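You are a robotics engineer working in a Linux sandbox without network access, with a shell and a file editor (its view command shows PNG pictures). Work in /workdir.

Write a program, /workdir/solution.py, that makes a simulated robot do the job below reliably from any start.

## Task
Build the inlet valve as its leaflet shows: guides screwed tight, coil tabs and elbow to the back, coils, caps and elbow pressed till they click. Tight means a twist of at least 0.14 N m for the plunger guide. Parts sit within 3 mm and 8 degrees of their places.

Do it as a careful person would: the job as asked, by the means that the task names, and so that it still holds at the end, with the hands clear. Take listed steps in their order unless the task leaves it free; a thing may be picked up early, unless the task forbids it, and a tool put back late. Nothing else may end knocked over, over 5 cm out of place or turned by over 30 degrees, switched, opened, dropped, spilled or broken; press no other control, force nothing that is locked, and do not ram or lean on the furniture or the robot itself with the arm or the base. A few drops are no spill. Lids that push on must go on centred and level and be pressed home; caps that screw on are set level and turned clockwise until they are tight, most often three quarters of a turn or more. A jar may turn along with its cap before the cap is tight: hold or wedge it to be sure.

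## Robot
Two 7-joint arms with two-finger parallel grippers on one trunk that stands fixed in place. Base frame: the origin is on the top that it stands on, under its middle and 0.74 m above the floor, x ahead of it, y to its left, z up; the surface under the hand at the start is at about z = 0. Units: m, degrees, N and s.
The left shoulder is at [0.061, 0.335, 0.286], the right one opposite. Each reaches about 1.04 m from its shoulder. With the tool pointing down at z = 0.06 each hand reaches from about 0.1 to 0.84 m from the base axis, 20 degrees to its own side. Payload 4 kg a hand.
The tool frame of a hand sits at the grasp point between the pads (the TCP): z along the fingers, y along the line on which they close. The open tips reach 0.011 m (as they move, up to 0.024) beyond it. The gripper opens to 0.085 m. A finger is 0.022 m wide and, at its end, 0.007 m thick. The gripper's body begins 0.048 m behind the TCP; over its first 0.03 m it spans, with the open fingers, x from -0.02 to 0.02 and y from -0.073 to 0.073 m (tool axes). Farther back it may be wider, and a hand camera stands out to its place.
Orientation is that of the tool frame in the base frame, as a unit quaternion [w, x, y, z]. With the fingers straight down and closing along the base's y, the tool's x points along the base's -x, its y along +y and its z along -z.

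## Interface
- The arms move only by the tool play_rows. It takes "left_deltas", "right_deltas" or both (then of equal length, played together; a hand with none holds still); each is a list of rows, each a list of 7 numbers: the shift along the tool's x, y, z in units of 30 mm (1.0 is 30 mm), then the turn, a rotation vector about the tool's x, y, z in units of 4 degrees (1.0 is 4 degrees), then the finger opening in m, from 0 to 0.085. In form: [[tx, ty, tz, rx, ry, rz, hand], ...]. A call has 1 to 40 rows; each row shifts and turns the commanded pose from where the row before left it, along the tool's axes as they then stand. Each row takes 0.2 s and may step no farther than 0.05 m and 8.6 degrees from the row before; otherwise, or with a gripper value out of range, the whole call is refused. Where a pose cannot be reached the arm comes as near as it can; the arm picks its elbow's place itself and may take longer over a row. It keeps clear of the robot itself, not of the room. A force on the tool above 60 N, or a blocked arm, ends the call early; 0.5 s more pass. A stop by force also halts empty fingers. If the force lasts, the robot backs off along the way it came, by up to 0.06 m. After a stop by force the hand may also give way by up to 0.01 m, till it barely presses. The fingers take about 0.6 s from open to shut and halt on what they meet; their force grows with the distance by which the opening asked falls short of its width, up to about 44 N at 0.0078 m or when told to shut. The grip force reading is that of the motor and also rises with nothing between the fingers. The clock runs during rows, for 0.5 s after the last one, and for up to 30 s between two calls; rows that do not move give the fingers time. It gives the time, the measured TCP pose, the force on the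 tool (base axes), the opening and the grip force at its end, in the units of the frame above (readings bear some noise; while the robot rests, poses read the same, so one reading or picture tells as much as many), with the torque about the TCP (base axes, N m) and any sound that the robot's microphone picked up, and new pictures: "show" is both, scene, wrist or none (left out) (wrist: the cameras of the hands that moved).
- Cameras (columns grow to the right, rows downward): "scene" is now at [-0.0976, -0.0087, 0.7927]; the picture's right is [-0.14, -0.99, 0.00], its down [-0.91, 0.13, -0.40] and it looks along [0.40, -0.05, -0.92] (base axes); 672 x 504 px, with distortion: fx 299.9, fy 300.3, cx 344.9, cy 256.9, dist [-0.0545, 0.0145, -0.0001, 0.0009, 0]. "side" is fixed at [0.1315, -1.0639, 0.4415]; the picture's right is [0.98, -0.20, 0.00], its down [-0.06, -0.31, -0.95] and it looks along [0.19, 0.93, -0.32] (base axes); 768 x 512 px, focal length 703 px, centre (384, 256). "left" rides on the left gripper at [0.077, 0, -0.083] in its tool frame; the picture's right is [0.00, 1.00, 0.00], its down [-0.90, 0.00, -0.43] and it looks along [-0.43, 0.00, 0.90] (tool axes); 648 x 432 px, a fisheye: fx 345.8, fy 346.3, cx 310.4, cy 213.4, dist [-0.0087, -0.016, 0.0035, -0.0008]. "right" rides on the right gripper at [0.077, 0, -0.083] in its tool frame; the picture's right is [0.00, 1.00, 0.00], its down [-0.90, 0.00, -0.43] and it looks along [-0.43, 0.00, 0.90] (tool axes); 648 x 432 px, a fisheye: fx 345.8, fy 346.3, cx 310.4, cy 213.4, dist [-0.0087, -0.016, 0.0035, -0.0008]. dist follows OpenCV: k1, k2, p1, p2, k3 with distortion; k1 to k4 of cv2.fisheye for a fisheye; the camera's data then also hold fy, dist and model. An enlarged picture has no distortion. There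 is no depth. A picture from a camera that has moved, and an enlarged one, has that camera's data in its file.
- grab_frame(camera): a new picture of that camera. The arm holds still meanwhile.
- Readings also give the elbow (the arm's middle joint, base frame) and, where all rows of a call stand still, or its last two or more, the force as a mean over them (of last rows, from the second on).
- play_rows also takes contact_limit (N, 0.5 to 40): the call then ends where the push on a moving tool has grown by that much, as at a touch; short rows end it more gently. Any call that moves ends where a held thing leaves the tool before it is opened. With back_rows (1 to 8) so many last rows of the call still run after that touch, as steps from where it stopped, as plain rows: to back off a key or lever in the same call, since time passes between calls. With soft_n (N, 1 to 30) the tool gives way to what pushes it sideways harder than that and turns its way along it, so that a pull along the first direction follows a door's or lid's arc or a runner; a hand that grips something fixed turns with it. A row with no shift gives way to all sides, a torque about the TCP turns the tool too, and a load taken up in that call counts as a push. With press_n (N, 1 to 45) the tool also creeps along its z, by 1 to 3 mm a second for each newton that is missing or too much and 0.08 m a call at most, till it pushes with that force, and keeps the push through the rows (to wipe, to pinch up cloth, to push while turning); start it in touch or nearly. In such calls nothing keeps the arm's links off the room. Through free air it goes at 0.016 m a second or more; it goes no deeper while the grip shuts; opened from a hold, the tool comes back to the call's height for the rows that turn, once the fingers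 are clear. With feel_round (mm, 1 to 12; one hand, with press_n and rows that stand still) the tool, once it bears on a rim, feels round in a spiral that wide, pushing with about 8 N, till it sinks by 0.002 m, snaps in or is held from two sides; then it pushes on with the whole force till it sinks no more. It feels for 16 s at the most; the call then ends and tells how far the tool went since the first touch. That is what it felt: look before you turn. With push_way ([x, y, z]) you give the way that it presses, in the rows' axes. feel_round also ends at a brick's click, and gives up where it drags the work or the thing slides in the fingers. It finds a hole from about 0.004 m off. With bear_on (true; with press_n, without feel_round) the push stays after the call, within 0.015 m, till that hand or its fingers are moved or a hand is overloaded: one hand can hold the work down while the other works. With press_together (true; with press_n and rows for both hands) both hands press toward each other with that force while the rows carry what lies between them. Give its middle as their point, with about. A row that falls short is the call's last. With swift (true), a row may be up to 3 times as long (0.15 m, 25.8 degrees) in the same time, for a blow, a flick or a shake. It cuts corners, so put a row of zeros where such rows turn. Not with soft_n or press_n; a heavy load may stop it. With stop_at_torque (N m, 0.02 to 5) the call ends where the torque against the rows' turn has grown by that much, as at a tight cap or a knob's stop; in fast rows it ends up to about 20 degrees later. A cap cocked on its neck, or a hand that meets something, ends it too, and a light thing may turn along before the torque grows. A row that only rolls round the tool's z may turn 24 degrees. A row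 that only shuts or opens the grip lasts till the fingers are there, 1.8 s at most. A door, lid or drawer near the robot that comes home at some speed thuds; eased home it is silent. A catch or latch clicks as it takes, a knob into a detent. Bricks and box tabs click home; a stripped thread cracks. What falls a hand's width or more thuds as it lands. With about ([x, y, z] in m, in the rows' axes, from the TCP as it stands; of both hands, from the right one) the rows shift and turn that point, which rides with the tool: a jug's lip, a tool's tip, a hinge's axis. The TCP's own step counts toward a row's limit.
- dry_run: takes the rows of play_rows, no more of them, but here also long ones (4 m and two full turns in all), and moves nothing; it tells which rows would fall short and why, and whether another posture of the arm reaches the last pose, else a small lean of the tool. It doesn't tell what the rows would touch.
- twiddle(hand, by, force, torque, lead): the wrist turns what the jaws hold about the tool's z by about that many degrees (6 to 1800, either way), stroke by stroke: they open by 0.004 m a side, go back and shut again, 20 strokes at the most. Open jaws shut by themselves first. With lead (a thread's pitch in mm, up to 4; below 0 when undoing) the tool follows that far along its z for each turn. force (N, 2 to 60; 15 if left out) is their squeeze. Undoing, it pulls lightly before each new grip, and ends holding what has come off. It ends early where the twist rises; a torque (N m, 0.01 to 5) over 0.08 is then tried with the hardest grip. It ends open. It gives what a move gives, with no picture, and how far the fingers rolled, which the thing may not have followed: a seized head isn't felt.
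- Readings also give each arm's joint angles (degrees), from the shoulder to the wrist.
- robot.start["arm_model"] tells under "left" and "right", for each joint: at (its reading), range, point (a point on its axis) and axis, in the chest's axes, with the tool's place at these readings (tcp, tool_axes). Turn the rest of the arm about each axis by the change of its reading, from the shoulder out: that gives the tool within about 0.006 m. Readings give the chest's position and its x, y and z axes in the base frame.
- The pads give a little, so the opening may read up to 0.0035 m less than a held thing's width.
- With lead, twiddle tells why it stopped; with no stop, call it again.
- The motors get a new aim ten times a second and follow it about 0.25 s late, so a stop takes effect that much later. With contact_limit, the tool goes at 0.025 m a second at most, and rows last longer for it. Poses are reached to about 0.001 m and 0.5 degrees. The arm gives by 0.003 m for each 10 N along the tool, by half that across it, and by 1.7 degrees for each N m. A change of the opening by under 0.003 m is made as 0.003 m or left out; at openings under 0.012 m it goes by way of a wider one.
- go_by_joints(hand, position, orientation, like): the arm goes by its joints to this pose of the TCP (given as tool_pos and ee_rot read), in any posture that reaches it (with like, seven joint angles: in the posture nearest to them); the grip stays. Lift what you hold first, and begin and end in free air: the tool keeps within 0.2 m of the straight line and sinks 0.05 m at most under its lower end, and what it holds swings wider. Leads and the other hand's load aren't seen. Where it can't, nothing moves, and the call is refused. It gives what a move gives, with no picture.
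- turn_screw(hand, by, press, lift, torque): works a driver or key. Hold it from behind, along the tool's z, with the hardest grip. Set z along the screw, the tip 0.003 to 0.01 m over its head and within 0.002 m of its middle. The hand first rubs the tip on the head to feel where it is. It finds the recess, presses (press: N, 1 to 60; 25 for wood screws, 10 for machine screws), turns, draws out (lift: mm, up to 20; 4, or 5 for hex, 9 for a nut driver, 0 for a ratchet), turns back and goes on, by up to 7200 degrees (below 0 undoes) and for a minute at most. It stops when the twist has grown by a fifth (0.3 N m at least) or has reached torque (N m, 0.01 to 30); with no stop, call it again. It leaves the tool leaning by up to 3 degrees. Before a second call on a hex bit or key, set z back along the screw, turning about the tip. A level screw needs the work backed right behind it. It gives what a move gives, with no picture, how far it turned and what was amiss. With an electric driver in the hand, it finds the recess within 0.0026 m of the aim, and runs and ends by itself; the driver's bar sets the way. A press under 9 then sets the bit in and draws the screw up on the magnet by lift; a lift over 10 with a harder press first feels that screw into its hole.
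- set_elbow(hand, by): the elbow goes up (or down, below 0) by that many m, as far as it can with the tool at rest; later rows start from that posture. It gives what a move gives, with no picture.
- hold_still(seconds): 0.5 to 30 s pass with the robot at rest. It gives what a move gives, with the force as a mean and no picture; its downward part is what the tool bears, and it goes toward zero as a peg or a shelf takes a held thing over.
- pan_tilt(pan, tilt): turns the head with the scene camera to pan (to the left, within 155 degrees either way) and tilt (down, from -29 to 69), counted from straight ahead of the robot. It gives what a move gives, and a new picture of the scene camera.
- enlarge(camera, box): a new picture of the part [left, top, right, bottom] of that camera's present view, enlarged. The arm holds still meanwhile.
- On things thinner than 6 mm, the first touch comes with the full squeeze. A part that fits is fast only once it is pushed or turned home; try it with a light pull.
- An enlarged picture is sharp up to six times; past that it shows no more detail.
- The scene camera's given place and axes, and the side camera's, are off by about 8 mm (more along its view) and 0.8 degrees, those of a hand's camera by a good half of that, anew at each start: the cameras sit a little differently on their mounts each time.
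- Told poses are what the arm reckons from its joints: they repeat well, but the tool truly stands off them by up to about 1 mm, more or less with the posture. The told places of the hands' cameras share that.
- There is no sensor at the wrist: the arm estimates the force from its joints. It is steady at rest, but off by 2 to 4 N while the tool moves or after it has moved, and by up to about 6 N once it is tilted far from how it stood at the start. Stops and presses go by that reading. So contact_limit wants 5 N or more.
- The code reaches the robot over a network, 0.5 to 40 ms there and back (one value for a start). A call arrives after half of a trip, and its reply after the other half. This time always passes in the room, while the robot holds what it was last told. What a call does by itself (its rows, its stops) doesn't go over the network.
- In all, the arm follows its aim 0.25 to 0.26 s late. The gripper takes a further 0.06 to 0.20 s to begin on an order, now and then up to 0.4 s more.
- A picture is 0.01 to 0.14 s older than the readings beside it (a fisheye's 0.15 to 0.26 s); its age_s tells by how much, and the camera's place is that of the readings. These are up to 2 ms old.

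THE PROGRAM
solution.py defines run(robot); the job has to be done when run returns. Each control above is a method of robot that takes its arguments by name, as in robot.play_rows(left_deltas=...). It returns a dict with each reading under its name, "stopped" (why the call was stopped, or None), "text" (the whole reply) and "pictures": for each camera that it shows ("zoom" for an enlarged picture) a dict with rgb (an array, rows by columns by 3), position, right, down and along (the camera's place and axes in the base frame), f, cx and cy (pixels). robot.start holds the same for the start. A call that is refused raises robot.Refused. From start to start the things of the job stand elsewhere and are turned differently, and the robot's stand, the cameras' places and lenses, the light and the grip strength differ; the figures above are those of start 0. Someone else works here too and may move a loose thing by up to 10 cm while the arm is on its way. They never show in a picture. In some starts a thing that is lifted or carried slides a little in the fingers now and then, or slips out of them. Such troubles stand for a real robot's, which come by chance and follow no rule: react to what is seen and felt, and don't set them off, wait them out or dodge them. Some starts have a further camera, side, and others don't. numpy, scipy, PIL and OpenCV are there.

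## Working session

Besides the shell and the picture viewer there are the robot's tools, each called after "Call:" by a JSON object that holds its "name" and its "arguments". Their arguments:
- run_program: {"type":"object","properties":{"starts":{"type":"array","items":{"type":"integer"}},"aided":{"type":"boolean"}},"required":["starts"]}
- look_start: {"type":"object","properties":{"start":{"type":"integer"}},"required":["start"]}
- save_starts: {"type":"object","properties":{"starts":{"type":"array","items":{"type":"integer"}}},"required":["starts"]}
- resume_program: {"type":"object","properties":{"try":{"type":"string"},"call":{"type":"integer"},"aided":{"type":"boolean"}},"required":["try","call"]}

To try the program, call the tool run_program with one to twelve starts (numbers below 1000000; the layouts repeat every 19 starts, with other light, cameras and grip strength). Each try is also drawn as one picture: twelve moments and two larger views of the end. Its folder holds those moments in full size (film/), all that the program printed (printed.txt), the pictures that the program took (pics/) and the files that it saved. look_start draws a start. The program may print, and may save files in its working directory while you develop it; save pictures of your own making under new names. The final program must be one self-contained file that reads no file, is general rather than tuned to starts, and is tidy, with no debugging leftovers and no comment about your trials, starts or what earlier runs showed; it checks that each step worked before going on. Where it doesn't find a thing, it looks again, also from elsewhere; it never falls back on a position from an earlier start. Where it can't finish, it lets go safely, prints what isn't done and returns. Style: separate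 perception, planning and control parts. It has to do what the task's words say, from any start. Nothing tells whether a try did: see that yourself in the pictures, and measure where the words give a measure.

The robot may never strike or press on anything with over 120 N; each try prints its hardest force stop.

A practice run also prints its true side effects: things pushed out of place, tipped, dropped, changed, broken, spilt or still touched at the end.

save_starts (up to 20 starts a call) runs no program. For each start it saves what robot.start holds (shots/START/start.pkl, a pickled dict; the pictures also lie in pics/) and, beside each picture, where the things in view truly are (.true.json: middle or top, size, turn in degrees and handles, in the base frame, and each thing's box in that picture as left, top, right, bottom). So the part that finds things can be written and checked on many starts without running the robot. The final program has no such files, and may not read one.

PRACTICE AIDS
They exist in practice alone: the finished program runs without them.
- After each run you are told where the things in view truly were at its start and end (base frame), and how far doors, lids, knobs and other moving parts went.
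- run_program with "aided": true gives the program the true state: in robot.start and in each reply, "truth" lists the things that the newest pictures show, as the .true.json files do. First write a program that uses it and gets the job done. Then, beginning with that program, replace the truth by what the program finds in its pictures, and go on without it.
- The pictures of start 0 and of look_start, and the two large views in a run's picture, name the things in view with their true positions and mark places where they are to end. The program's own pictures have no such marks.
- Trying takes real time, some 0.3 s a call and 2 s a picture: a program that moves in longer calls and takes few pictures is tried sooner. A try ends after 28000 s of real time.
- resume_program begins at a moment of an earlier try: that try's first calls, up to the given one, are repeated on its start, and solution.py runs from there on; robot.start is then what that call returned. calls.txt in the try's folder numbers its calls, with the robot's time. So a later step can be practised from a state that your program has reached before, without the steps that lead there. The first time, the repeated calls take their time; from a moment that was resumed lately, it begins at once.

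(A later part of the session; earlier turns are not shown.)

```bash
cd /workdir; sed -n 255,406p runs/034_start129/log.txt | cut -c1-200
```

```text
1111.1   93   #628 r play_rows {'press_n': 9, 'feel_round': 3} [ 286.9 -114.6  105.1] F [ 0.7  1.4 -0.7] Tz -0.05 w 13.3 g 37.5 STOP stopped in row 4 (right hand): it sank and bears again, or is held 
1111.1   93   valve v[114] [ 0.4  0.3 -0.1  0.1] 0.65
1111.1   93   load v[114] [ 0.1 -0.3  0. ] 1 0.63 true-it [ 0.8 -0.3 -0.6] tilt 0/1
1111.1   93   engaged True [0.3 4.7] [0.7 0. ]
1112.6   93   grip 29.1 -> 29.2 g 0.1 F [ 0.9  0.7 -0.7] Tz -0.06 dT 0.01
1115.8   94   grip 22.1 -> 21.9 g 0.0 F [ 0.7  1.  -1.5] Tz -0.04 dT -0.01
1128.1   94   valve v[115] [-0.   0.9 -0.  -0.1] 0.57
1134.2   94   #642 r play_rows {'contact_limit': 7} [ 286.4 -113.8  107. ] F [ 0.6  0.3 -0.4] Tz 0.06 w 21.9 g 0.0   
1134.2   94   lower [-0.2 -0.1 -0.6  0.1 -0.3 -0.2]
1135.3   94   grip 10.1 -> 13.3 g 16.2 F [ 0.8 -2.6  0.3] Tz 0.03 dT 0.03
1138.6   94   #644 r play_rows {'press_n': 6, 'stop_at_torque': 0.3} [ 287.3 -113.5  106.2] F [ 1.4 -1.8  6.4] Tz 0.0 w 13.3 g 17.5   
1209.2   94   SWIVEL right twiddle [ 85.  29. -56. 128.  37.  42. 119.] [  85.9 -123.   651.1]
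1209.2   94   #645 r twiddle {'by': 1260, 'force': 20, 'torque': 0.15, 'lead': 1.5} [ 287.8 -113.9  102.4] F [ 0.3  1.  -2.1] Tz 0.0 w 20.1 g 0.1 STOP the twist at the wrist rose to the torque asked f
1219.8   94   SWIVEL right twiddle [ 86.  30. -57. 128.  38.  42. 122.] [  85.  -120.1  650. ]
1219.8   94   #646 r twiddle {'by': 1260, 'force': 20, 'torque': 0.15, 'lead': 1.5} [ 287.7 -114.   102.3] F [ 0.8  1.4 -1.1] Tz 0.04 w 20.1 g 0.1 STOP the twist at the wrist rose to the torque asked 
1220.9   94   grip 25.1 -> 24.8 g 0.1 F [ 0.9  1.4 -1.2] Tz 0.05 dT -0.01
1223.6   94   grip 43.4 -> 44.0 g 0.1 F [ 1.   0.7 -2.7] Tz -0.03 dT 0.00
1236.2   95   valve v[116] [-0.1 -0.9 -0.1  0.1] 0.68
1243.2   95   #660 r play_rows {'contact_limit': 7} [ 286.5 -114.5   78.3] F [-0.1  1.8 -0.7] Tz -0.09 w 44.0 g 0.1   
1243.2   95   lower [ 0.2  0.2 -0.5  0.3  0.1 -0.2]
1247.2   95   grip 29.9 -> 35.2 g 22.3 F [ 3.  -1.1 -0.4] Tz -0.02 dT -0.05
1251.3   95   grip 43.4 -> 44.0 g 0.1 F [ 1.   0.5 -1.2] Tz 0.12 dT 0.40
1254.6   95   grip 29.9 -> 34.8 g 23.1 F [ 1.  -1.3 -2. ] Tz 0.13 dT -0.06
1258.2   95   grip 43.4 -> 43.5 g 0.0 F [ 0.2  1.3 -2.3] Tz 0.02 dT 0.48
1261.3   95   grip 29.9 -> 35.2 g 23.1 F [ 3.4 -1.5 -1.7] Tz -0.01 dT 0.00
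1263.9   95   grip 43.4 -> 44.0 g 0.0 F [ 0.7  1.4 -1.9] Tz 0.03 dT 0.32
1272.4   95   valve v[117] [-0.2  0.8  0.6 -0.1] 0.58
1272.4   96   valve v[118] [-0.4  0.1  0.4 -0.1] 0.57
1272.4   96   seated v[117, 118] guide@[ 285.8 -113.9   78.8] tilt 1 hd 1 sup 0.54 sh 0.50 TRUE [ 287. -114.   78.] tilt 0 yaw -31.0
1272.4   96   misfit [0.4 0.7] [0.5 0. ]
1272.4   96 === DO red coil (red seat) attempt 0 call 682 MB 436
1281.7   97 study v[119, 120] red coil@[ 140.2 -308.3   13.8] tilt 90 hd 108 sup 0.68 sh 0.39
1281.7  100 plan left final False lean 65/65 open 48.0/48.0 cost 14.9 goal [ 314.4 -271.1   29. ] grip [ -4.  -13.9 -10.2] TRUE [ 142. -309.   13.] tilt 90 yaw 107.0
1290.9  100   grip 48.0 -> 48.5 g 0.1 F [1.6 0.3 0.8] Tz 0.16 dT 0.01
1305.4  100   hoverfit v[121] [ 2.7  0.9 -0. ] 0.53 was 0.68
1310.5  100   #702 l play_rows {'contact_limit': 7} [ 171.1 -306.5   30.6] F [1.2 0.6 0.6] Tz 0.3 w 48.5 g 0.0   
1310.5  100   lower [-0.3  0.3 -1.  -0.  -0.2  0.3]
1311.6  100   grip 23.0 -> 32.0 g 38.0 F [1.5 0.9 0.8] Tz 0.27 dT 0.03
1318.1  100   load v[122] [0.9 0.1 0.7] 1 0.5 true-it [-0.6 -0.5  1.4] tilt 90/90
1323.9  100   #713 l play_rows {'contact_limit': 7} [ 319.  -260.2   44. ] F [1.7 2.4 4.6] Tz -0.16 w 32.0 g 37.8   
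1323.9  100   lower [ 1.6 -0.5 -0.2 -0.   0.2 -0.4]
1325.6  100   grip 48.0 -> 47.9 g 0.1 F [2.  0.5 0.7] Tz -0.09 dT -0.07
1352.1  102 study v[123, 124] red coil@[ 300.4 -283.5   24.8] tilt 90 hd 154 sup 0.56 sh 0.56
1352.1  103 plan right final False lean 28/20 open 48.0/48.0 cost 13.6 goal [ 287.5 -269.    29. ] grip [-15.3 -15.6  14. ] TRUE [ 300. -283.   24.] tilt 90 yaw 154.0
1364.0  103   grip 48.0 -> 47.9 g 0.1 F [ 0.9  1.5 -1.9] Tz -0.18 dT 0.00
1372.0  104   hoverfit v[125] [-0.9  0.8  0. ] 0.76 was 0.56
1377.6  104   #741 r play_rows {'contact_limit': 7} [ 317.1 -288.2   47. ] F [ 0.3  1.1 -1.6] Tz 0.05 w 47.9 g 0.0   
1377.6  104   lower [-0.4  0.  -0.7 -0.2 -0.2 -0. ]
1379.4  104   grip 23.0 -> 29.9 g 27.4 F [ 0.7  1.1 -2.1] Tz 0.1 dT -0.05
1385.2  104   load v[126] [-1.  -0.1 -0.6] 0 0.78 true-it [ 1.4 -0.9  1.3] tilt 90/90
1390.5  104   #751 r play_rows {'contact_limit': 7} [ 303.7 -267.    50.7] F [0.1 1.4 3.6] Tz 0.09 w 29.9 g 27.4   
1390.5  104   lower [-0.1  0.4 -1.5 -0.1  0.2  0.1]
1392.1  104   grip 48.0 -> 48.5 g 0.1 F [ 0.6  0.7 -1.3] Tz 0.08 dT 0.01
1401.2  106 study v[127, 128] red coil@[ 300.1 -281.2   24.9] tilt 90 hd -109 sup 0.74 sh 0.62
1401.2  107 plan right final False lean 28/19 open 48.0/48.0 cost 14.9 goal [ 287.5 -269.    29. ] grip [-15.1 -15.8  14. ] TRUE [ 302. -282.   24.] tilt 90 yaw -110.0
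1405.0  107   grip 48.0 -> 48.5 g 0.0 F [ 0.8  1.9 -1.3] Tz 0.0 dT -0.02
1413.0  107   hoverfit v[129] [-0.9 -0.5  0. ] 0.8 was 0.74
1418.5  107   #769 r play_rows {'contact_limit': 7} [ 303.  -264.5   46.1] F [-0.2  0.8 -1.8] Tz -0.04 w 48.5 g 0.1   
1418.5  107   lower [-0.1  0.3  0.5 -0.1  0.1 -0.2]
1420.2  107   grip 23.0 -> 30.8 g 36.4 F [ 0.   1.2 -1.9] Tz 0.0 dT -0.04
1422.7  107   load v[130] [ 1.  -0.4  0.6] 1 0.66 true-it [ 2.2 -0.7  0.2] tilt 90/90
1428.1  108   #777 r play_rows {'contact_limit': 7} [ 302.5 -266.7   50.5] F [0.1 0.8 1.5] Tz 0.0 w 30.8 g 36.3   
1428.1  108   lower [ 0.1 -0.  -1.2 -0.2  0.  -0.1]
1429.4  108   grip 48.0 -> 47.9 g 0.0 F [-0.2  0.3 -1.6] Tz 0.04 dT -0.04
1438.5  110 study v[131, 132] red coil@[ 300.7 -279.7   24.8] tilt 90 hd -109 sup 0.75 sh 0.63
1438.5  111 plan right final False lean 28/19 open 48.0/48.0 cost 16.9 goal [ 287.5 -269.    29. ] grip [-15.3 -15.6  14. ] TRUE [ 302. -280.   24.] tilt 90 yaw -109.0
1442.3  111   grip 48.0 -> 47.9 g 0.1 F [ 0.3  1.7 -1.8] Tz -0.03 dT -0.01
1450.2  111   hoverfit v[133] [-0.7 -0.4  0. ] 0.8 was 0.75
1455.9  111   #795 r play_rows {'contact_limit': 7} [ 304.2 -262.5   46.1] F [ 0.2  0.9 -0.2] Tz -0.09 w 47.9 g 0.1   
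1455.9  111   lower [ 0.2 -0.2  0.2  0.4 -0.1 -0.1]
1457.2  111   grip 23.0 -> 30.8 g 36.4 F [0.  0.8 0. ] Tz -0.11 dT 0.02
1459.7  111   load v[134] [0.8 0.2 0.4] 0 0.73 true-it [ 1.9 -0.6  0.1] tilt 90/90
1465.1  112   #803 r play_rows {'contact_limit': 7} [ 302.9 -266.5   49.9] F [ 0.5  0.5 -1.7] Tz 0.04 w 30.8 g 35.6   
1465.1  112   lower [ 0.1  0.3 -0.7 -0.  -0.3  0.1]
1466.4  112   grip 48.0 -> 47.9 g 0.1 F [ 0.1  0.4 -1.6] Tz 0.04 dT 0.00
1475.6  113 study v[135, 136] red coil@[ 300.1 -280.1   24.7] tilt 90 hd -109 sup 0.61 sh 0.62
1475.6  115 plan right final False lean 28/20 open 48.0/48.0 cost 18.9 goal [ 287.5 -269.    29. ] grip [-15.5 -15.5  14. ] TRUE [ 302. -281.   24.] tilt 90 yaw -109.0
1479.4  115   grip 48.0 -> 47.9 g 0.1 F [ 0.6  0.2 -1.8] Tz -0.11 dT 0.01
1487.3  115   hoverfit v[137] [-0.6 -0.8  0. ] 0.8 was 0.61
1491.0  115   #819 r play_rows {'contact_limit': 7} [ 302.9 -263.6   46.6] F [ 0.3  0.6 -0.2] Tz 0.0 w 47.9 g 0.1   
1491.0  115   lower [-0.3  0.5  0.  -0.5 -0.3 -0.1]
1492.1  115   grip 23.0 -> 30.8 g 36.9 F [ 0.3  0.5 -0.2] Tz 0.01 dT -0.01
1494.5  115   load v[138] [ 0.8 -0.3  0.5] 1 0.63 true-it [ 2.1 -0.8  0.6] tilt 90/90
1499.9  116   #827 r play_rows {'contact_limit': 7} [ 301.9 -266.4   50.4] F [0.8 0.8 0.4] Tz 0.02 w 30.8 g 35.5   
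1499.9  116   lower [-0.6  0.5 -0.8  0.2  0.2 -0.2]
1501.2  116   grip 48.0 -> 47.9 g 0.0 F [ 1.3  0.5 -1.2] Tz 0.03 dT -0.01
1502.7  116 !!! SETBACK the red coil cannot be made handy call 829
1504.0  116 === DO red coil (red seat) attempt 1 call 830 MB 436
1511.5  117 study v[139, 140] red coil@[ 300.3 -280.4   24.7] tilt 90 hd -109 sup 0.67 sh 0.62
1511.5  118 plan right final False lean 28/20 open 48.0/48.0 cost 11.2 goal [ 287.5 -269.    29. ] grip [-15.4 -15.5  16. ] TRUE [ 302. -281.   24.] tilt 90 yaw -109.0
1515.2  118   grip 48.0 -> 47.9 g 0.1 F [ 0.2 -0.1 -2.7] Tz -0.11 dT 0.00
1522.3  119   hoverfit v[141] [ 0.5  0.3 -0. ] 0.78 was 0.67
1528.7  119   #847 r play_rows {'contact_limit': 7} [ 306.2 -263.6   45.8] F [ 1.1 -0.1 -1.6] Tz -0.1 w 47.9 g 0.0   
1528.7  119   lower [ 0.3 -0.2  0.8  0.2  0.  -0.2]
1530.3  119   grip 23.0 -> 30.4 g 27.0 F [ 0.6  0.  -2.1] Tz -0.09 dT -0.01
1531.7  119   #849 r play_rows {} [ 306.3 -263.1   84.8] F [ 0.7  0.8 -3. ] Tz -0.18 w 22.8 g 0.6 STOP stopped in row 4 (right hand): the held thing left the tool; the comma  
1531.7  119 !!! SETBACK the red coil did not come up call 849
1534.5  119   grip 48.0 -> 48.8 g 0.0 F [-0.4  1.2 -2.8] Tz 0.0 dT 0.01
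1535.4  119 === DO red coil (red seat) attempt 2 call 852 MB 436
1547.8  121 stock wanting {}
1558.8  122 study v[144, 145] red coil@[ 304.  -269.1   24.4] tilt 90 hd -105 sup 0.54 sh 0.54
1558.8  124 plan right final False lean 33/60 open 48.0/48.0 cost 11.1 goal [331.9 178.7  11. ] grip [-13.2 -18.9  33.9] TRUE [ 306. -270.   29.] tilt 90 yaw 74.0
1563.0  124   grip 48.0 -> 48.8 g 0.1 F [ 1.   0.8 -2. ] Tz 0.03 dT 0.00
1565.7  124   hoverfit v[146] [ 0.4 -0.2 -0. ] 0.65 was 0.54
1569.2  124   #871 r play_rows {'contact_limit': 7} [ 325.2 -261.9   49. ] F [ 0.3 -0.3 -1.2] Tz -0.06 w 48.8 g 0.6   
1569.2  124   lower [0.3 0.2 0.4 0.1 0.1 0.2]
1570.5  124   grip 23.0 -> 38.8 g 45.6 F [ 0.2 -0.7  1.2] Tz 0.03 dT -0.09
1571.6  124   grip 48.0 -> 47.6 g 0.1 F [ 0.2  0.7 -2.4] Tz 0.03 dT 0.00
1571.6  124 !!! SETBACK the fingers did not shut well on the red coil call 873
1573.3  124 === DO red coil (red seat) attempt 3 call 874 MB 436
1580.2  126 stock wanting {}
1590.3  128 study v[149, 150] red coil@[ 304.1 -263.9   25.1] tilt 90 hd -106 sup 0.51 sh 0.49
1590.3  128 FORCED none red coil (red seat) 0.027310044313965748 screen
1590.3  129 plan right final False lean 0/0 open 31.0/31.0 cost 4.7 goal [ 400.1 -301.2   11. ] grip [ 0.   0.  34.7] TRUE [ 331. -198.   21.] tilt 0 yaw 2.0
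1594.0  129   grip 31.0 -> 30.8 g 0.1 F [ 0.3  0.4 -2.7] Tz -0.02 dT 0.00
1597.0  129   hoverfit v[151] [ 1.7 -1.   0. ] 0.82 was 0.61
1602.8  129   #894 r play_rows {'contact_limit': 7} [ 329.9 -198.4   45.7] F [-0.4 -0.4 -1.3] Tz -0.01 w 30.8 g 0.2   
1602.8  129   lower [-0.   0.1  0.  -0.   0.   0.3]
1604.1  129   grip 9.5 -> 15.6 g 25.3 F [-0.4 -0.2 -1. ] Tz 0.0 dT -0.01
1608.8  129   load v[152] [-0.5 -0.6 -0.3] 0 0.79 true-it [1.1 0.7 0.2] tilt 0/0
1614.1  129   #904 r play_rows {'contact_limit': 7} [ 400.9 -301.7   45.7] F [0.7 0.  1.2] Tz 0.12 w 15.6 g 24.7   
1614.1  129   lower [ 0.   0.1 -0.8 -0.   0.2  0.1]
1615.4  129   grip 31.0 -> 31.3 g 0.1 F [ 0.   0.3 -1.1] Tz 0.12 dT 0.00
1621.3  130 study v[153, 154] red coil@[ 303.7 -263.6   24.6] tilt 90 hd -106 sup 0.59 sh 0.54
1621.3  132 plan right final False lean 28/21 open 48.0/48.0 cost 13.9 goal [ 287.5 -249.    29. ] grip [-15.7 -15.2  16. ] TRUE [ 306. -264.   29.] tilt 90 yaw 73.0
1625.2  132   grip 48.0 -> 47.9 g 0.1 F [ 0.1 -0.2 -1.2] Tz -0.03 dT -0.01
1631.0  132   hoverfit v[155] [ 0.5  0.5 -0. ] 0.63 was 0.59
1634.9  132   #918 r play_rows {'contact_limit': 7} [ 309.3 -245.1   45.8] F [ 0.5  0.6 -1.2] Tz -0.09 w 47.9 g 0.1   
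1634.9  132   lower [ 0.3  1.   0.1 -0.2  0.1  0.1]
1636.0  132   grip 23.0 -> 39.9 g 45.4 F [-0.2 -0.3  3.4] Tz -0.07 dT -0.02
1637.5  132   grip 48.0 -> 48.5 g 0.1 F [-0.3  0.2 -2.4] Tz -0.09 dT 0.02
1637.5  132 !!! SETBACK the fingers did not shut well on the red coil call 920
1639.2  132 === DO red coil (red seat) attempt 4 call 921 MB 436
1663.2  136 study v[158, 159] red coil@[ 306.5 -256.9   27.1] tilt 90 hd -105 sup 0.58 sh 0.51
1663.2  136 stock wanting {}
1672.0  137 study v[160, 161] red coil@[ 306.7 -257.6   28.3] tilt 90 hd -105 sup 0.53 sh 0.53
1672.0  138 plan None None
1672.0  138 !!! SETBACK there is no way to take the red coil call 939
1675.3  138 === DO red coil (red seat) attempt 5 call 940 MB 436
1681.9  140 study v[162, 163] red coil@[ 306.2 -256.9   29.5] tilt 90 hd -105 sup 0.68 sh 0.59
1681.9  141 plan None None
1681.9  141 !!! SETBACK there is no way to take the red coil call 945
1685.2  141 === DO red coil (red seat) attempt 6 call 946 MB 436
1690.9  142 study v[164, 165] red coil@[ 306.7 -256.4   29.5] tilt 90 hd -105 sup 0.60 sh 0.57
1690.9  143 plan None None
1690.9  143 !!! SETBACK there is no way to take the red coil call 951
1694.0  143 === DO red coil (red seat) attempt 7 call 952 MB 436
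1698.8  145 study v[166, 167] red coil@[ 306.3 -256.2   29. ] tilt 90 hd -105 sup 0.43 sh 0.49
1698.8  146 plan None None
1698.8  146 !!! SETBACK there is no way to take the red coil call 957
1698.8  146 !!! SETBACK too many setbacks call 957
1706.9  146 END [('diaphragm', [0.288, -0.046, 0.059], 0, -176.0), ('l plunger', [0.288, -0.046, 0.073], 0, -118.0), ('er screen', [0.465, 0.048, 0.021], 0, 48.0), ('diaphragm', [0.287, -0.114, 0.059]
```

```bash
cd /workdir; cat dev/t_state.py dev/sv.py dev/rec.py; ls runs | tr '\n' ' '
```

```text
import sys; sys.path.insert(0,'dev')
from data import *
import lib
class R: pass
def restore(run,st):
    rb=R(); rb.start=pickle.load(open('shots/0/start.pkl','rb')); rd=dict(st['readings'])
    arms=[Arm(rb,s,rd) for s in OUTWARD]
    for a,(o,h,l) in zip(arms,st['arms']): a.opening,a.held_width,a.load=o,h,l and Thing(KINDS[l[0]],l[1])
    bench=Bench(st['board'],Thing(valve_with(tuple(LEAFLET[k] for k in st['fitted'])),st['valve']),[Thing(KINDS[k],p) for k,p in st['loose']])
    return arms,bench
if __name__=='__main__':
  for run in sys.argv[1:]:
    for st in pickle.load(open('runs/%s/states.pkl'%run,'rb')):
        if 'no way to its' not in st['m']: continue
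        arms,bench=restore(run,st); side,goal=st['goal']; arm=arms[side=='right']; K=arm.kinematics
        print(run,st['n'],side,arm.angles.round(),arm.pose[:3,3],'goal',goal[:3,3],K.postures(goal).round(),K.awkwardness(K.postures(goal)))
        kc=lib.keeps_clear
        def kc2(cloud,poses,obs,room=.012):
            r=kc(cloud,poses,obs,room)
            if not r: print('     blocked',[(g[[0,-1]].round(4),g.min().round(4),g.argmin(),len(g)) for g in (cloud.clearance(poses,[o]) for o in obs)])
            return r
        lib.keeps_clear=kc2
        for floor in (.135,.22):
            print('  floor',floor,K.postures(raised(goal,max(0,floor-arm.cloud.lowest(goal)))).round())
            w=next(routes(arm,bench,[goal],floor,True,.003),None); print('  ->',w and np.round(w))
        lib.keeps_clear=kc
"""sv.py run i j k ... : montage of logged views with their fits -> pics/a.png"""
import sys; sys.path.insert(0,'dev')
from data import *
L=load(sys.argv[1]); ims=[]; idx=[int(a) for a in sys.argv[2:] if a.isdigit()]
for i in idx:
    l=L[i]; im=bgr(l['view'])
    if '-raw' not in sys.argv:
        for k,p in l['fits']: draw(im,l['view'],KINDS[k].model,p)
    if '-v' in sys.argv: draw(im,l['view'],valve_with(tuple(LEAFLET[k] for k in l['fitted'])).model,l['valve'],(255,0,255))
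    cv2.putText(im,str(i),(4,24),0,.9,(0,255,0),2); ims.append(im)
n=min(len(ims),4 if len(ims)<13 else 6); mont(ims,'pics/a.png',n,min(648,1900//n))


# ---- development only ----
import pickle, time, traceback, resource
np.set_printoptions(precision=2, suppress=True, linewidth=200)
ELB = []
KINDS = LOOSE_KINDS[:6] + [h[0] for h in HOLDERS[:2]] + LOOSE_KINDS[6:]
LOG, TXT, NOW = [], open('log.txt', 'w'), dict(t=0.0, n=0, truth=None)
def say(*a): print('%6.1f %4.0f' % (NOW['t'], time.process_time()), *a, file=TXT, flush=True)
def mm(x): return np.round(np.array(x) * 1000, 1)
def mv(a, b): return (move_between(a, b) * [1e3, 1e3, 1e3, 57.3, 57.3, 57.3]).round(1)
def tell(t): return 'None' if t is None else '%s@%s tilt %.0f hd %.0f sup %.2f sh %.2f' % (t.kind.name, mm(t.middle), t.tilt, heading(t.pose), t.support, t.share)
def wrap(owner, name, after=None, before=None):
    old = owner[name] if isinstance(owner, dict) else getattr(owner, name)
    def new(*a, **k):
        if before: before(*a, **k)
        r = old(*a, **k)
        if after: after(r, *a, **k)
        return r
    owner.__setitem__(name, new) if isinstance(owner, dict) else setattr(owner, name, new)
def on_call(r, arm, control, **k):
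    NOW['t'] = r.get('t', NOW['t']); NOW['n'] += 1; NOW['truth'] = r.get('truth', NOW['truth'])
    opts = {a: b for a, b in k.items() if a not in ('left_deltas', 'right_deltas', 'hand', 'push_way', 'box', 'camera', 'position', 'orientation', 'like')}
    if abs(arm.angles[2]) > 35 and abs(arm.angles[1]) > 15 and opts: say('  SWIVEL', arm.side, control, arm.angles.round(), mm(arm.reading('elbow')))
    if control == 'go_by_joints' and not r.get('stopped') and not r.get('heard'):
        e = arm.reading("joint angles") - k['like']
        if np.abs(e).max() > 10 and abs(k['like'][1]) > 8: say('  HOPERR', arm.side, e.round(), np.round(k['like']))
        return
    if control == 'dry_run':
        NOW['n'] -= 0
        if r.get(arm.side + ' hand would fall short'): say('  dry', str(r.get(arm.side + ' hand would fall short')).split('(row')[-1][:28], 'J')
    elif control == 'set_elbow': pass
    elif opts or r.get('stopped') or r.get('heard') or control == 'go_by_joints':
        say('  #%d' % NOW['n'], arm.side[0], control, opts, mm(arm.pose[:3, 3]), 'F', arm.reading('ft_force'), 'Tz', arm.reading('wrist_torque')[2], 'w', mm(arm.reading('width')), 'g', arm.reading('grasp_force'), 'STOP ' + r['stopped'][:70] if r.get('stopped') else '', 'HEARD %s' % r['heard'] if r.get('heard') else '', 'rolled %s' % r['fingers rolled'] if 'fingers rolled' in r else '')
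def on_picture(view, arm, bench, target, radius):
    v = dict(view.__dict__); v['rgb'] = cv2.imencode('.jpg', np.ascontiguousarray(view.rgb), [1, 95, cv2.IMWRITE_JPEG_SAMPLING_FACTOR, 0x111111])[1].tobytes(); v['blinds'] = []; del v['slopes']
    view.index = len(LOG)
    LOG.append(dict(side=arm.side, view=v, truth=arm.readings.get('truth'), gap=arm.gap, target=target, board=bench.board, valve=bench.valve and bench.valve.pose, t=NOW['t'], fitted=[LEAFLET.index(s) for s in NOW['job'].scout.fitted], load=arm.load and (KINDS.index(arm.load.kind), arm.load.pose), fits=[]))
def mark(views, *things):
    for v in views: LOG[v.index]['fits'] += [(KINDS.index(t.kind), t.pose) for t in things if t]
    return 'v%s' % [v.index for v in views]
def true_near(t):
    T = [x for x in NOW['truth'] or [] if t.kind.name.split()[-1] in x['name'] and x['name'] != 'plunger guide' * (t.kind is PLUNGER)]
    x = min(T, key=lambda x: np.linalg.norm(t.middle - x['centre']), default=None)
    return '' if x is None else 'TRUE %s tilt %s yaw %s' % (mm(x['centre']), x['tilt'], x['yaw'])
G = globals()
wrap(Arm, 'call', on_call); wrap(Arm, 'picture', on_picture)
wrap(Arm, 'grip', lambda r, arm, o: say('  grip', mm(o), '->', mm(r), 'g', arm.reading('grasp_force'), 'F', arm.reading('ft_force'), 'Tz', arm.reading('wrist_torque')[2], 'dT %.2f' % (NOW['tz'] - arm.reading('wrist_torque')[2])), lambda arm, o: NOW.update(tz=arm.reading('wrist_torque')[2]))
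wrap(Job, 'run', before=lambda job: NOW.update(job=job))
wrap(Job, 'do', before=lambda job, a, step: say('=== DO', step, 'attempt', a, 'call', NOW['n'], 'MB', resource.getrusage(0).ru_maxrss // 1000))
def on_setback(e, m):
    say('!!! SETBACK', m, 'call', NOW['n'])
    b = NOW['job'].scout.bench
    if b: STATES.append(dict(m=m, n=NOW['n'], board=b.board, valve=b.valve and b.valve.pose, fitted=[LEAFLET.index(s) for s in NOW['job'].scout.fitted], loose=[(KINDS.index(t.kind), t.pose) for t in b.loose], readings={k: v for k, v in NOW['job'].scout.arms[0].readings.items() if k != 'pictures'}, goal=NOW.get('goal'), arms=[(a.opening, a.held_width, a.load and (KINDS.index(a.load.kind), a.load.pose)) for a in NOW['job'].scout.arms]))
STATES = []
wrap(Setback, '__init__', before=on_setback)
wrap(Arm, 'travel', before=lambda arm, b, g, *a: NOW.update(goal=(arm.side, g)))
wrap(G, 'calibrate', lambda r, views, v: say('calibrate', r and mv(np.eye(4), r[0]), r and tell(r[1])))
wrap(G, 'study', lambda r, views, b, e: say('study', mark(views, *best_of(r)), '; '.join(tell(t) for t in best_of(r))))
wrap(G, 'glimpse', lambda r, view, b: mark([view], *r))
wrap(Scout, 'take_stock', lambda r, s, v: say('stock', 'wanting', {k.name: s.wanting(k) for k in LOOSE_KINDS if s.wanting(k)}))
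wrap(G, 'plan_next', lambda p, *a: say('plan', p and '%s final %s lean %.0f/%.0f open %s/%s cost %.1f goal %s grip %s' % (p.arm.side, p.final, lean(p.thing.pose @ p.grip), lean(p.goal @ p.grip), mm(p.opening), mm(p.release), p.cost, mm(p.goal[:3, 3]), mm(p.grip[:3, 3])), p and true_near(p.thing)))
def true_off(t, R):
    T = [x for x in NOW['truth'] or [] if t.kind.name.split()[-1] in x['name'] and x['name'] != 'plunger guide' * (t.kind is PLUNGER)]
    p = t.kind.model.skin(2 * MM)[0]; c = carry(t.pose, (p.min(0) + p.max(0)) / 2)
    x = min(T, key=lambda x: np.linalg.norm(c - x['centre']), default=None)
    return '' if x is None else 'true-it %s tilt %s/%.0f' % (mm((x['centre'] - c) @ R), x['tilt'], t.tilt)
wrap(G, 'follow_valve', lambda r, v, view: say('  valve', mark([view]), r and mv(v.pose, r.pose)[[0, 1, 2, 5]], r and round(r.support, 2)))
wrap(G, 'follow_load', lambda r, l, view: say('  load', mark([view], r and Thing(r.kind, view.tool @ r.pose)), r and mm(r.middle - l.middle), r and round(apart(l.pose, r.pose)[1]), r and round(r.support, 2), true_off(Thing(l.kind, view.tool @ (r or l).pose), view.tool[:3, :3])))
wrap(Misfit, 'engaged', lambda r, m, s: say('  engaged', r, mm([m.across, m.height]), np.round([m.tilt, m.turned], 1)))
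wrap(Scout, 'review', lambda m, *a: m and say('  misfit', mm([m.across, m.height]), np.round([m.tilt, m.turned], 1)))
wrap(G, 'seated_part', lambda r, s, v, o, views: say('  seated', mark(views, r), tell(r), true_near(r or Thing(s.kind, v.pose @ s.home))))
wrap(G, 'seems_gone', lambda r, s, *a: r and say('  DOUBT', s))
wrap(G, 'fit_thing', lambda r, t, views, reaches, loose, *a: reaches == (3, 2, 1) and loose is SLIDING and len(views) == 1 and say('  hoverfit', mark(views, r), mm(r.middle - t.middle), round(r.support, 2), 'was', round(t.support, 2)))
wrap(Arm, 'lower', lambda r, arm, goal, *a: say('  lower', mv(goal, arm.pose)))
real_run = run
def run(robot):
    try: real_run(robot)
    except Exception: say(traceback.format_exc()); print("EXC")
    finally: say('END', [(t['name'][-9:], t['centre'], t['tilt'], t['yaw']) for t in NOW['truth'] or []]); pickle.dump(LOG, open('log.pkl', 'wb')); pickle.dump(STATES, open('states.pkl', 'wb')); pickle.dump(ELB, open('elb.pkl', 'wb'))
002_start9 003_start0 004_start0 005_start0 006_start3 007_start3 008_start0 009_start0 010_start0 011_start0 012_start0 013_start0 014_start0 015_start0 016_start0 017_start1 017_start9 018_start10 018_start15 018_start6 018_start9 019_start19 019_start23 019_start26 019_start30 019_start32 019_start35 019_start36 020_start0 020_start2 020_start5 021_start0 022_start0 023_start39 023_start40 023_start41 023_start42 023_start43 023_start44 023_start45 023_start46 023_start47 023_start48 023_start49 023_start53 024_start58 024_start59 024_start61 024_start62 024_start63 024_start66 024_start67 024_start72 025_start0 026_start76 026_start79 026_start83 026_start84 026_start87 026_start88 027_start100 027_start101 027_start104 027_start105 027_start108 027_start96 027_start97 027_start99 028_start109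 028_start110 028_start111 028_start112 028_start113 028_start114 028_start117 028_start119 030_start117 031_start117 032_start117 033_start100 033_start112 033_start113 033_start117 033_start121 033_start122 033_start125 033_start126 034_start119 034_start127 034_start128 034_start129 034_start130 034_start131 034_start133 034_start138 
```

```bash
cd /workdir; python3 dev/sv.py 034_start129 119 120 123 127 128 166
```

```text
(no output)
```

View /workdir/pics/a.png

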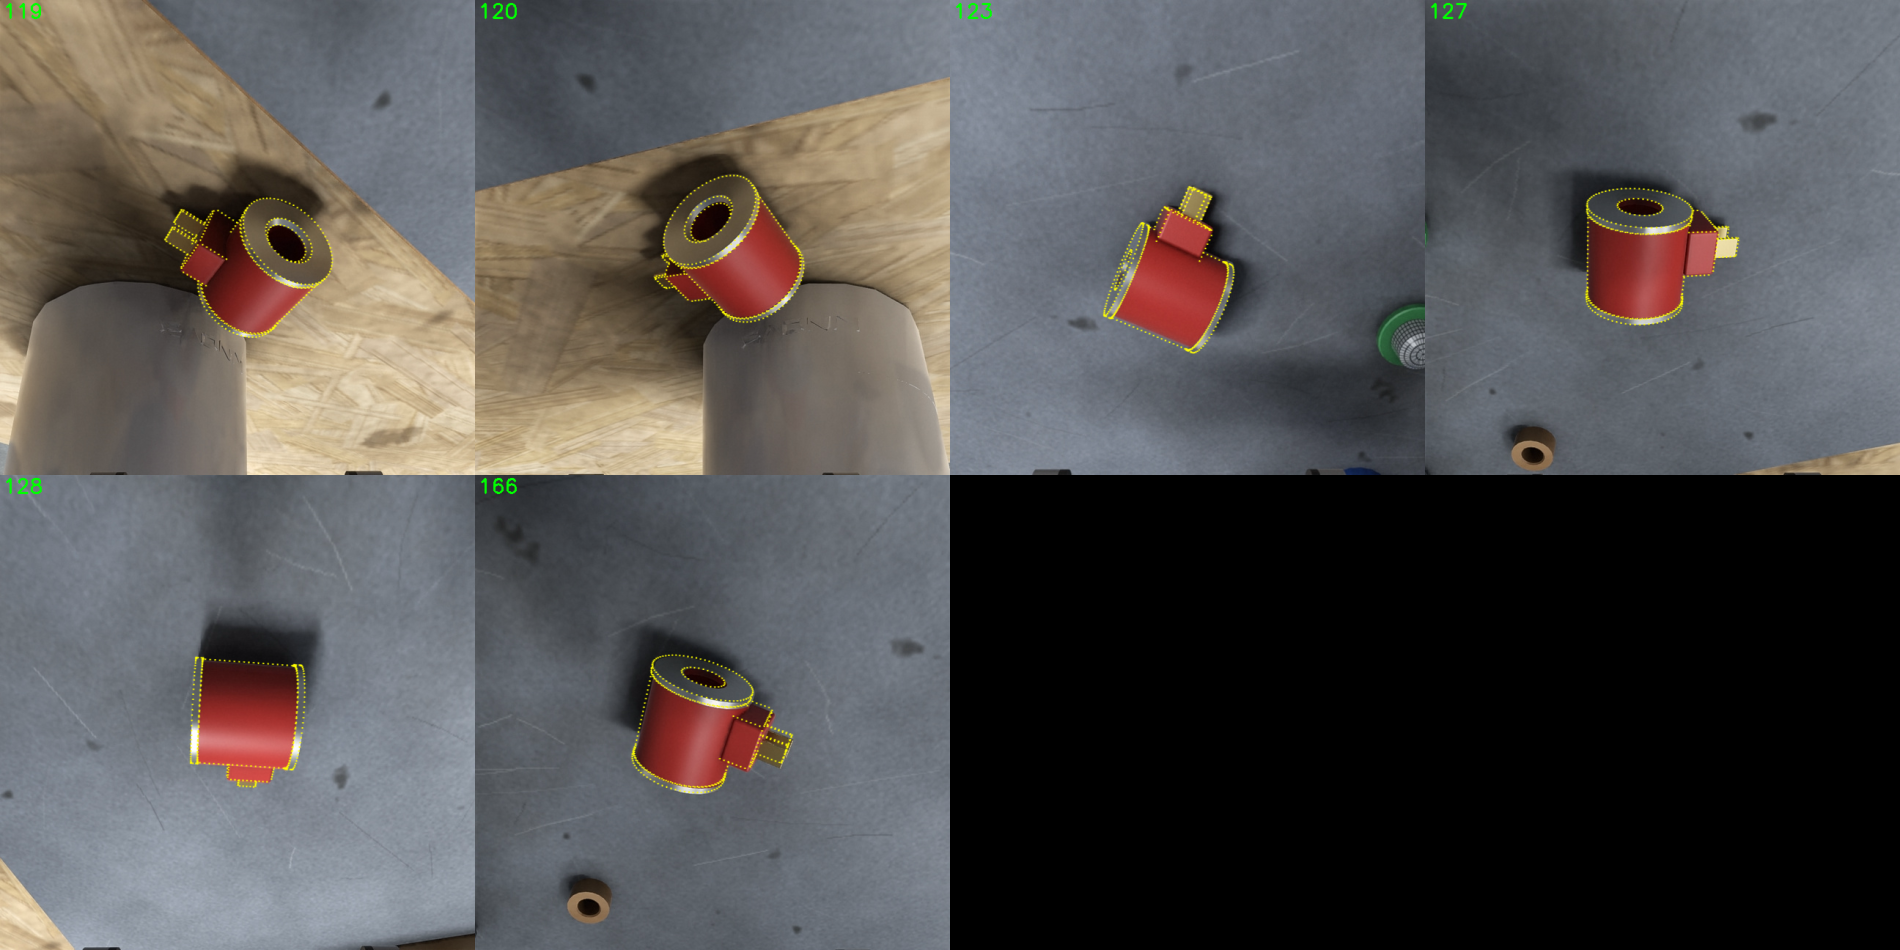

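```bash
cd /workdir; for r in 018_start15 019_start36 023_start53 024_start72 028_start110 028_start112 033_start112 034_start131; do echo "== $r"; awk '/=== DO red coil/{p=1} /=== DO blue coil/{p=0} p' runs/$r/log.txt | grep -E "study|plan|SETBACK|grip 2" | cut -c1-200 | head -24; done
```

```text
== 018_start15
== 019_start36
== 023_start53
== 024_start72
1370.0   89 study v[120, 121] red coil@[ 141.5 -310.2   13.7] tilt 90 hd 107 sup 0.60 sh 0.36
1370.0   90 plan right final False lean 37/32 open 42.0/48.0 cost 18.1 goal [ 382.9 -298.3   29. ] grip [-15.6 -15.7  21.1] TRUE [ 142. -309.   13.] tilt 90 yaw 107.0
1383.3   90   grip 23.0 -> 30.8 g 46.7 F [ 0.2  0.2 -1.6] Tz 0.0
1404.1   92 study v[124, 125] red coil@[ 381.  -282.9   24.8] tilt 90 hd 29 sup 0.66 sh 0.53
1404.1   93 plan left final False lean 51/45 open 42.0/48.0 cost 13.1 goal [ 377.2 -273.9   11. ] grip [-14.7 -15.1  28.6] TRUE [ 381. -282.   24.] tilt 90 yaw 29.0
1423.5   93   grip 23.0 -> 30.5 g 40.7 F [ 1.4 -0.7 -3.1] Tz -0.15
1460.2   94 study v[128, 129] red coil@[ 381.7 -281.1   27. ] tilt 0 hd -62 sup 0.42 sh 0.45
1460.2   94 plan left final True lean 0/0 open 48.0/48.0 cost 0.3 goal [287.8 -48.1  70.6] grip [ 0.   0.  30.9] TRUE [ 383. -281.   27.] tilt 0 yaw -151.0
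1474.8   94   grip 23.0 -> 30.8 g 46.1 F [-0.8  0.1  1.5] Tz -0.1
1517.4   99   grip 27.0 -> 31.6 g 22.6 F [ 1.1 -0.3 -0.6] Tz -0.13
== 028_start110
1121.7   92 study v[115, 116] red coil@[ 142.5 -310.1   13.8] tilt 90 hd 107 sup 0.73 sh 0.38
1121.7   95 plan right final False lean 38/35 open 48.0/48.0 cost 15.7 goal [231.7  73.7  29. ] grip [-11.4 -19.4  -2.2] TRUE [ 142. -309.   13.] tilt 90 yaw 107.0
1136.3   95   grip 23.0 -> 30.8 g 47.5 F [-2.8  1.8  0.1] Tz 0.12 dT -0.05
1161.2   98 study v[119, 120] red coil@[221.7  57.5  24.6] tilt 90 hd 173 sup 0.50 sh 0.58
1161.2  100 plan right final False lean 37/55 open 48.0/48.0 cost 11.5 goal [440.2 147.4  11. ] grip [-11.7 -18.8  36.4] TRUE [222.  58.  24.] tilt 90 yaw 172.0
1182.2  100   grip 23.0 -> 30.8 g 47.5 F [ 1.4  4.5 -1.6] Tz 0.03 dT 0.06
1184.7  100 !!! SETBACK go_by_joints was refused: it found no way there; nothing moved call 650
1186.8  100 !!! SETBACK go_by_joints was refused: it found no way there; nothing moved call 652
1191.1  100 !!! SETBACK go_by_joints was refused: it found no way there; nothing moved call 654
1193.9  101 !!! SETBACK go_by_joints was refused: it found no way there; nothing moved call 656
1260.1  103 study v[123, 124] red coil@[442.8 139.   27. ] tilt 0 hd -80 sup 0.47 sh 0.46
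1260.1  103 plan right final True lean 0/0 open 48.0/48.0 cost 0.2 goal [287.1 -47.   70.1] grip [ 0.   0.  30.9] TRUE [442. 140.  27.] tilt 0 yaw -171.0
1272.6  103   grip 23.0 -> 30.8 g 47.1 F [0.4 0.1 1.1] Tz 0.06 dT -0.05
1318.9  108   grip 27.0 -> 31.6 g 27.8 F [-1.   2.2  1.3] Tz -0.04 dT 0.03
== 028_start112
== 033_start112
1010.9   68 study v[86, 87] red coil@[ 147.7 -214.6   16.9] tilt 43 hd -168 sup 0.58 sh 0.53; red coil@[ 159.1 -211.4   28. ] tilt 43 hd 20 sup 0.41 sh 0.39
1010.9   70 plan None None
1010.9   70 !!! SETBACK there is no way to take the red coil call 512
1020.4   72 study v[88, 89] red coil@[ 147.5 -215.    17.1] tilt 44 hd -163 sup 0.49 sh 0.57
1020.4   74 plan None None
1020.4   74 !!! SETBACK there is no way to take the red coil call 517
1031.9   75 study v[90, 91] red coil@[ 147.5 -214.5   16.9] tilt 43 hd -168 sup 0.66 sh 0.55
1031.9   77 plan None None
1031.9   77 !!! SETBACK there is no way to take the red coil call 524
1040.5   78 study v[92, 93] red coil@[ 147.5 -214.5   17. ] tilt 44 hd -167 sup 0.60 sh 0.58; red coil@[ 158.8 -211.3   28.1] tilt 44 hd 18 sup 0.39 sh 0.43
1040.5   81 plan None None
1040.5   81 !!! SETBACK there is no way to take the red coil call 529
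1050.6   82 study v[94, 95] red coil@[ 147.7 -213.8   16.9] tilt 44 hd -173 sup 0.49 sh 0.56; red coil@[ 159.1 -211.3   28.1] tilt 44 hd 18 sup 0.31 sh 0.39
1050.6   84 plan left final False lean 12/50 open 48.0/48.0 cost 5.4 goal [ 413.5 -166.4   11. ] grip [-10.6   2.4  27.7] TRUE [ 148. -213.   16.] tilt 44 yaw 101.0
1073.3   84   grip 23.0 -> 30.5 g 44.4 F [-0.1 -0.7 -1.3] Tz 0.13 dT 0.00
1119.5   87 study v[98, 99] red coil@[ 419.1 -161.    27. ] tilt 0 hd 43 sup 0.52 sh 0.45
1119.5   87 plan left final True lean 0/0 open 48.0/48.0 cost 1.1 goal [286.6 -48.   70.5] grip [ 0.   0.  30.9] TRUE [ 420. -161.   27.] tilt 0 yaw -48.0
1143.7   87   grip 23.0 -> 30.5 g 45.0 F [-1.2 -1.1 -0.5] Tz 0.08 dT 0.07
== 034_start131
1220.1  115 study v[136, 137] red coil@[ 148.2 -214.7   17. ] tilt 43 hd -168 sup 0.62 sh 0.55
1220.1  117 plan left final False lean 2/45 open 48.0/48.0 cost 3.5 goal [ 227.8 -295.9   11. ] grip [-8.4  0.1 27.2] TRUE [ 148. -213.   16.] tilt 44 yaw 101.0
1247.4  117   grip 23.0 -> 31.5 g 37.8 F [-0.4 -1.4  0.5] Tz -0.14 dT -0.01
1248.7  117 !!! SETBACK the red coil did not come up call 676
1272.9  120 study v[141, 142] red coil@[ 119.3 -209.1   16. ] tilt 0 hd -150 sup 0.51 sh 0.55
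1272.9  121 plan left final True lean 0/0 open 48.0/48.0 cost 3.0 goal [286.5 -48.6  70. ] grip [ 0.   0.  30.9] TRUE [ 119. -209.   16.] tilt 0 yaw 119.0
1286.6  121   grip 23.0 -> 31.5 g 38.0 F [ 0.9 -0.1 -0.3] Tz 0.08 dT -0.03
1343.3  124   grip 27.0 -> 31.5 g 17.0 F [-0.1  0.1  0.4] Tz -0.05 dT -0.02awk: fatal: cannot open file `runs/018_start15/log.txt' for reading: No such file or directory
awk: fatal: cannot open file `runs/019_start36/log.txt' for reading: No such file or directory
```

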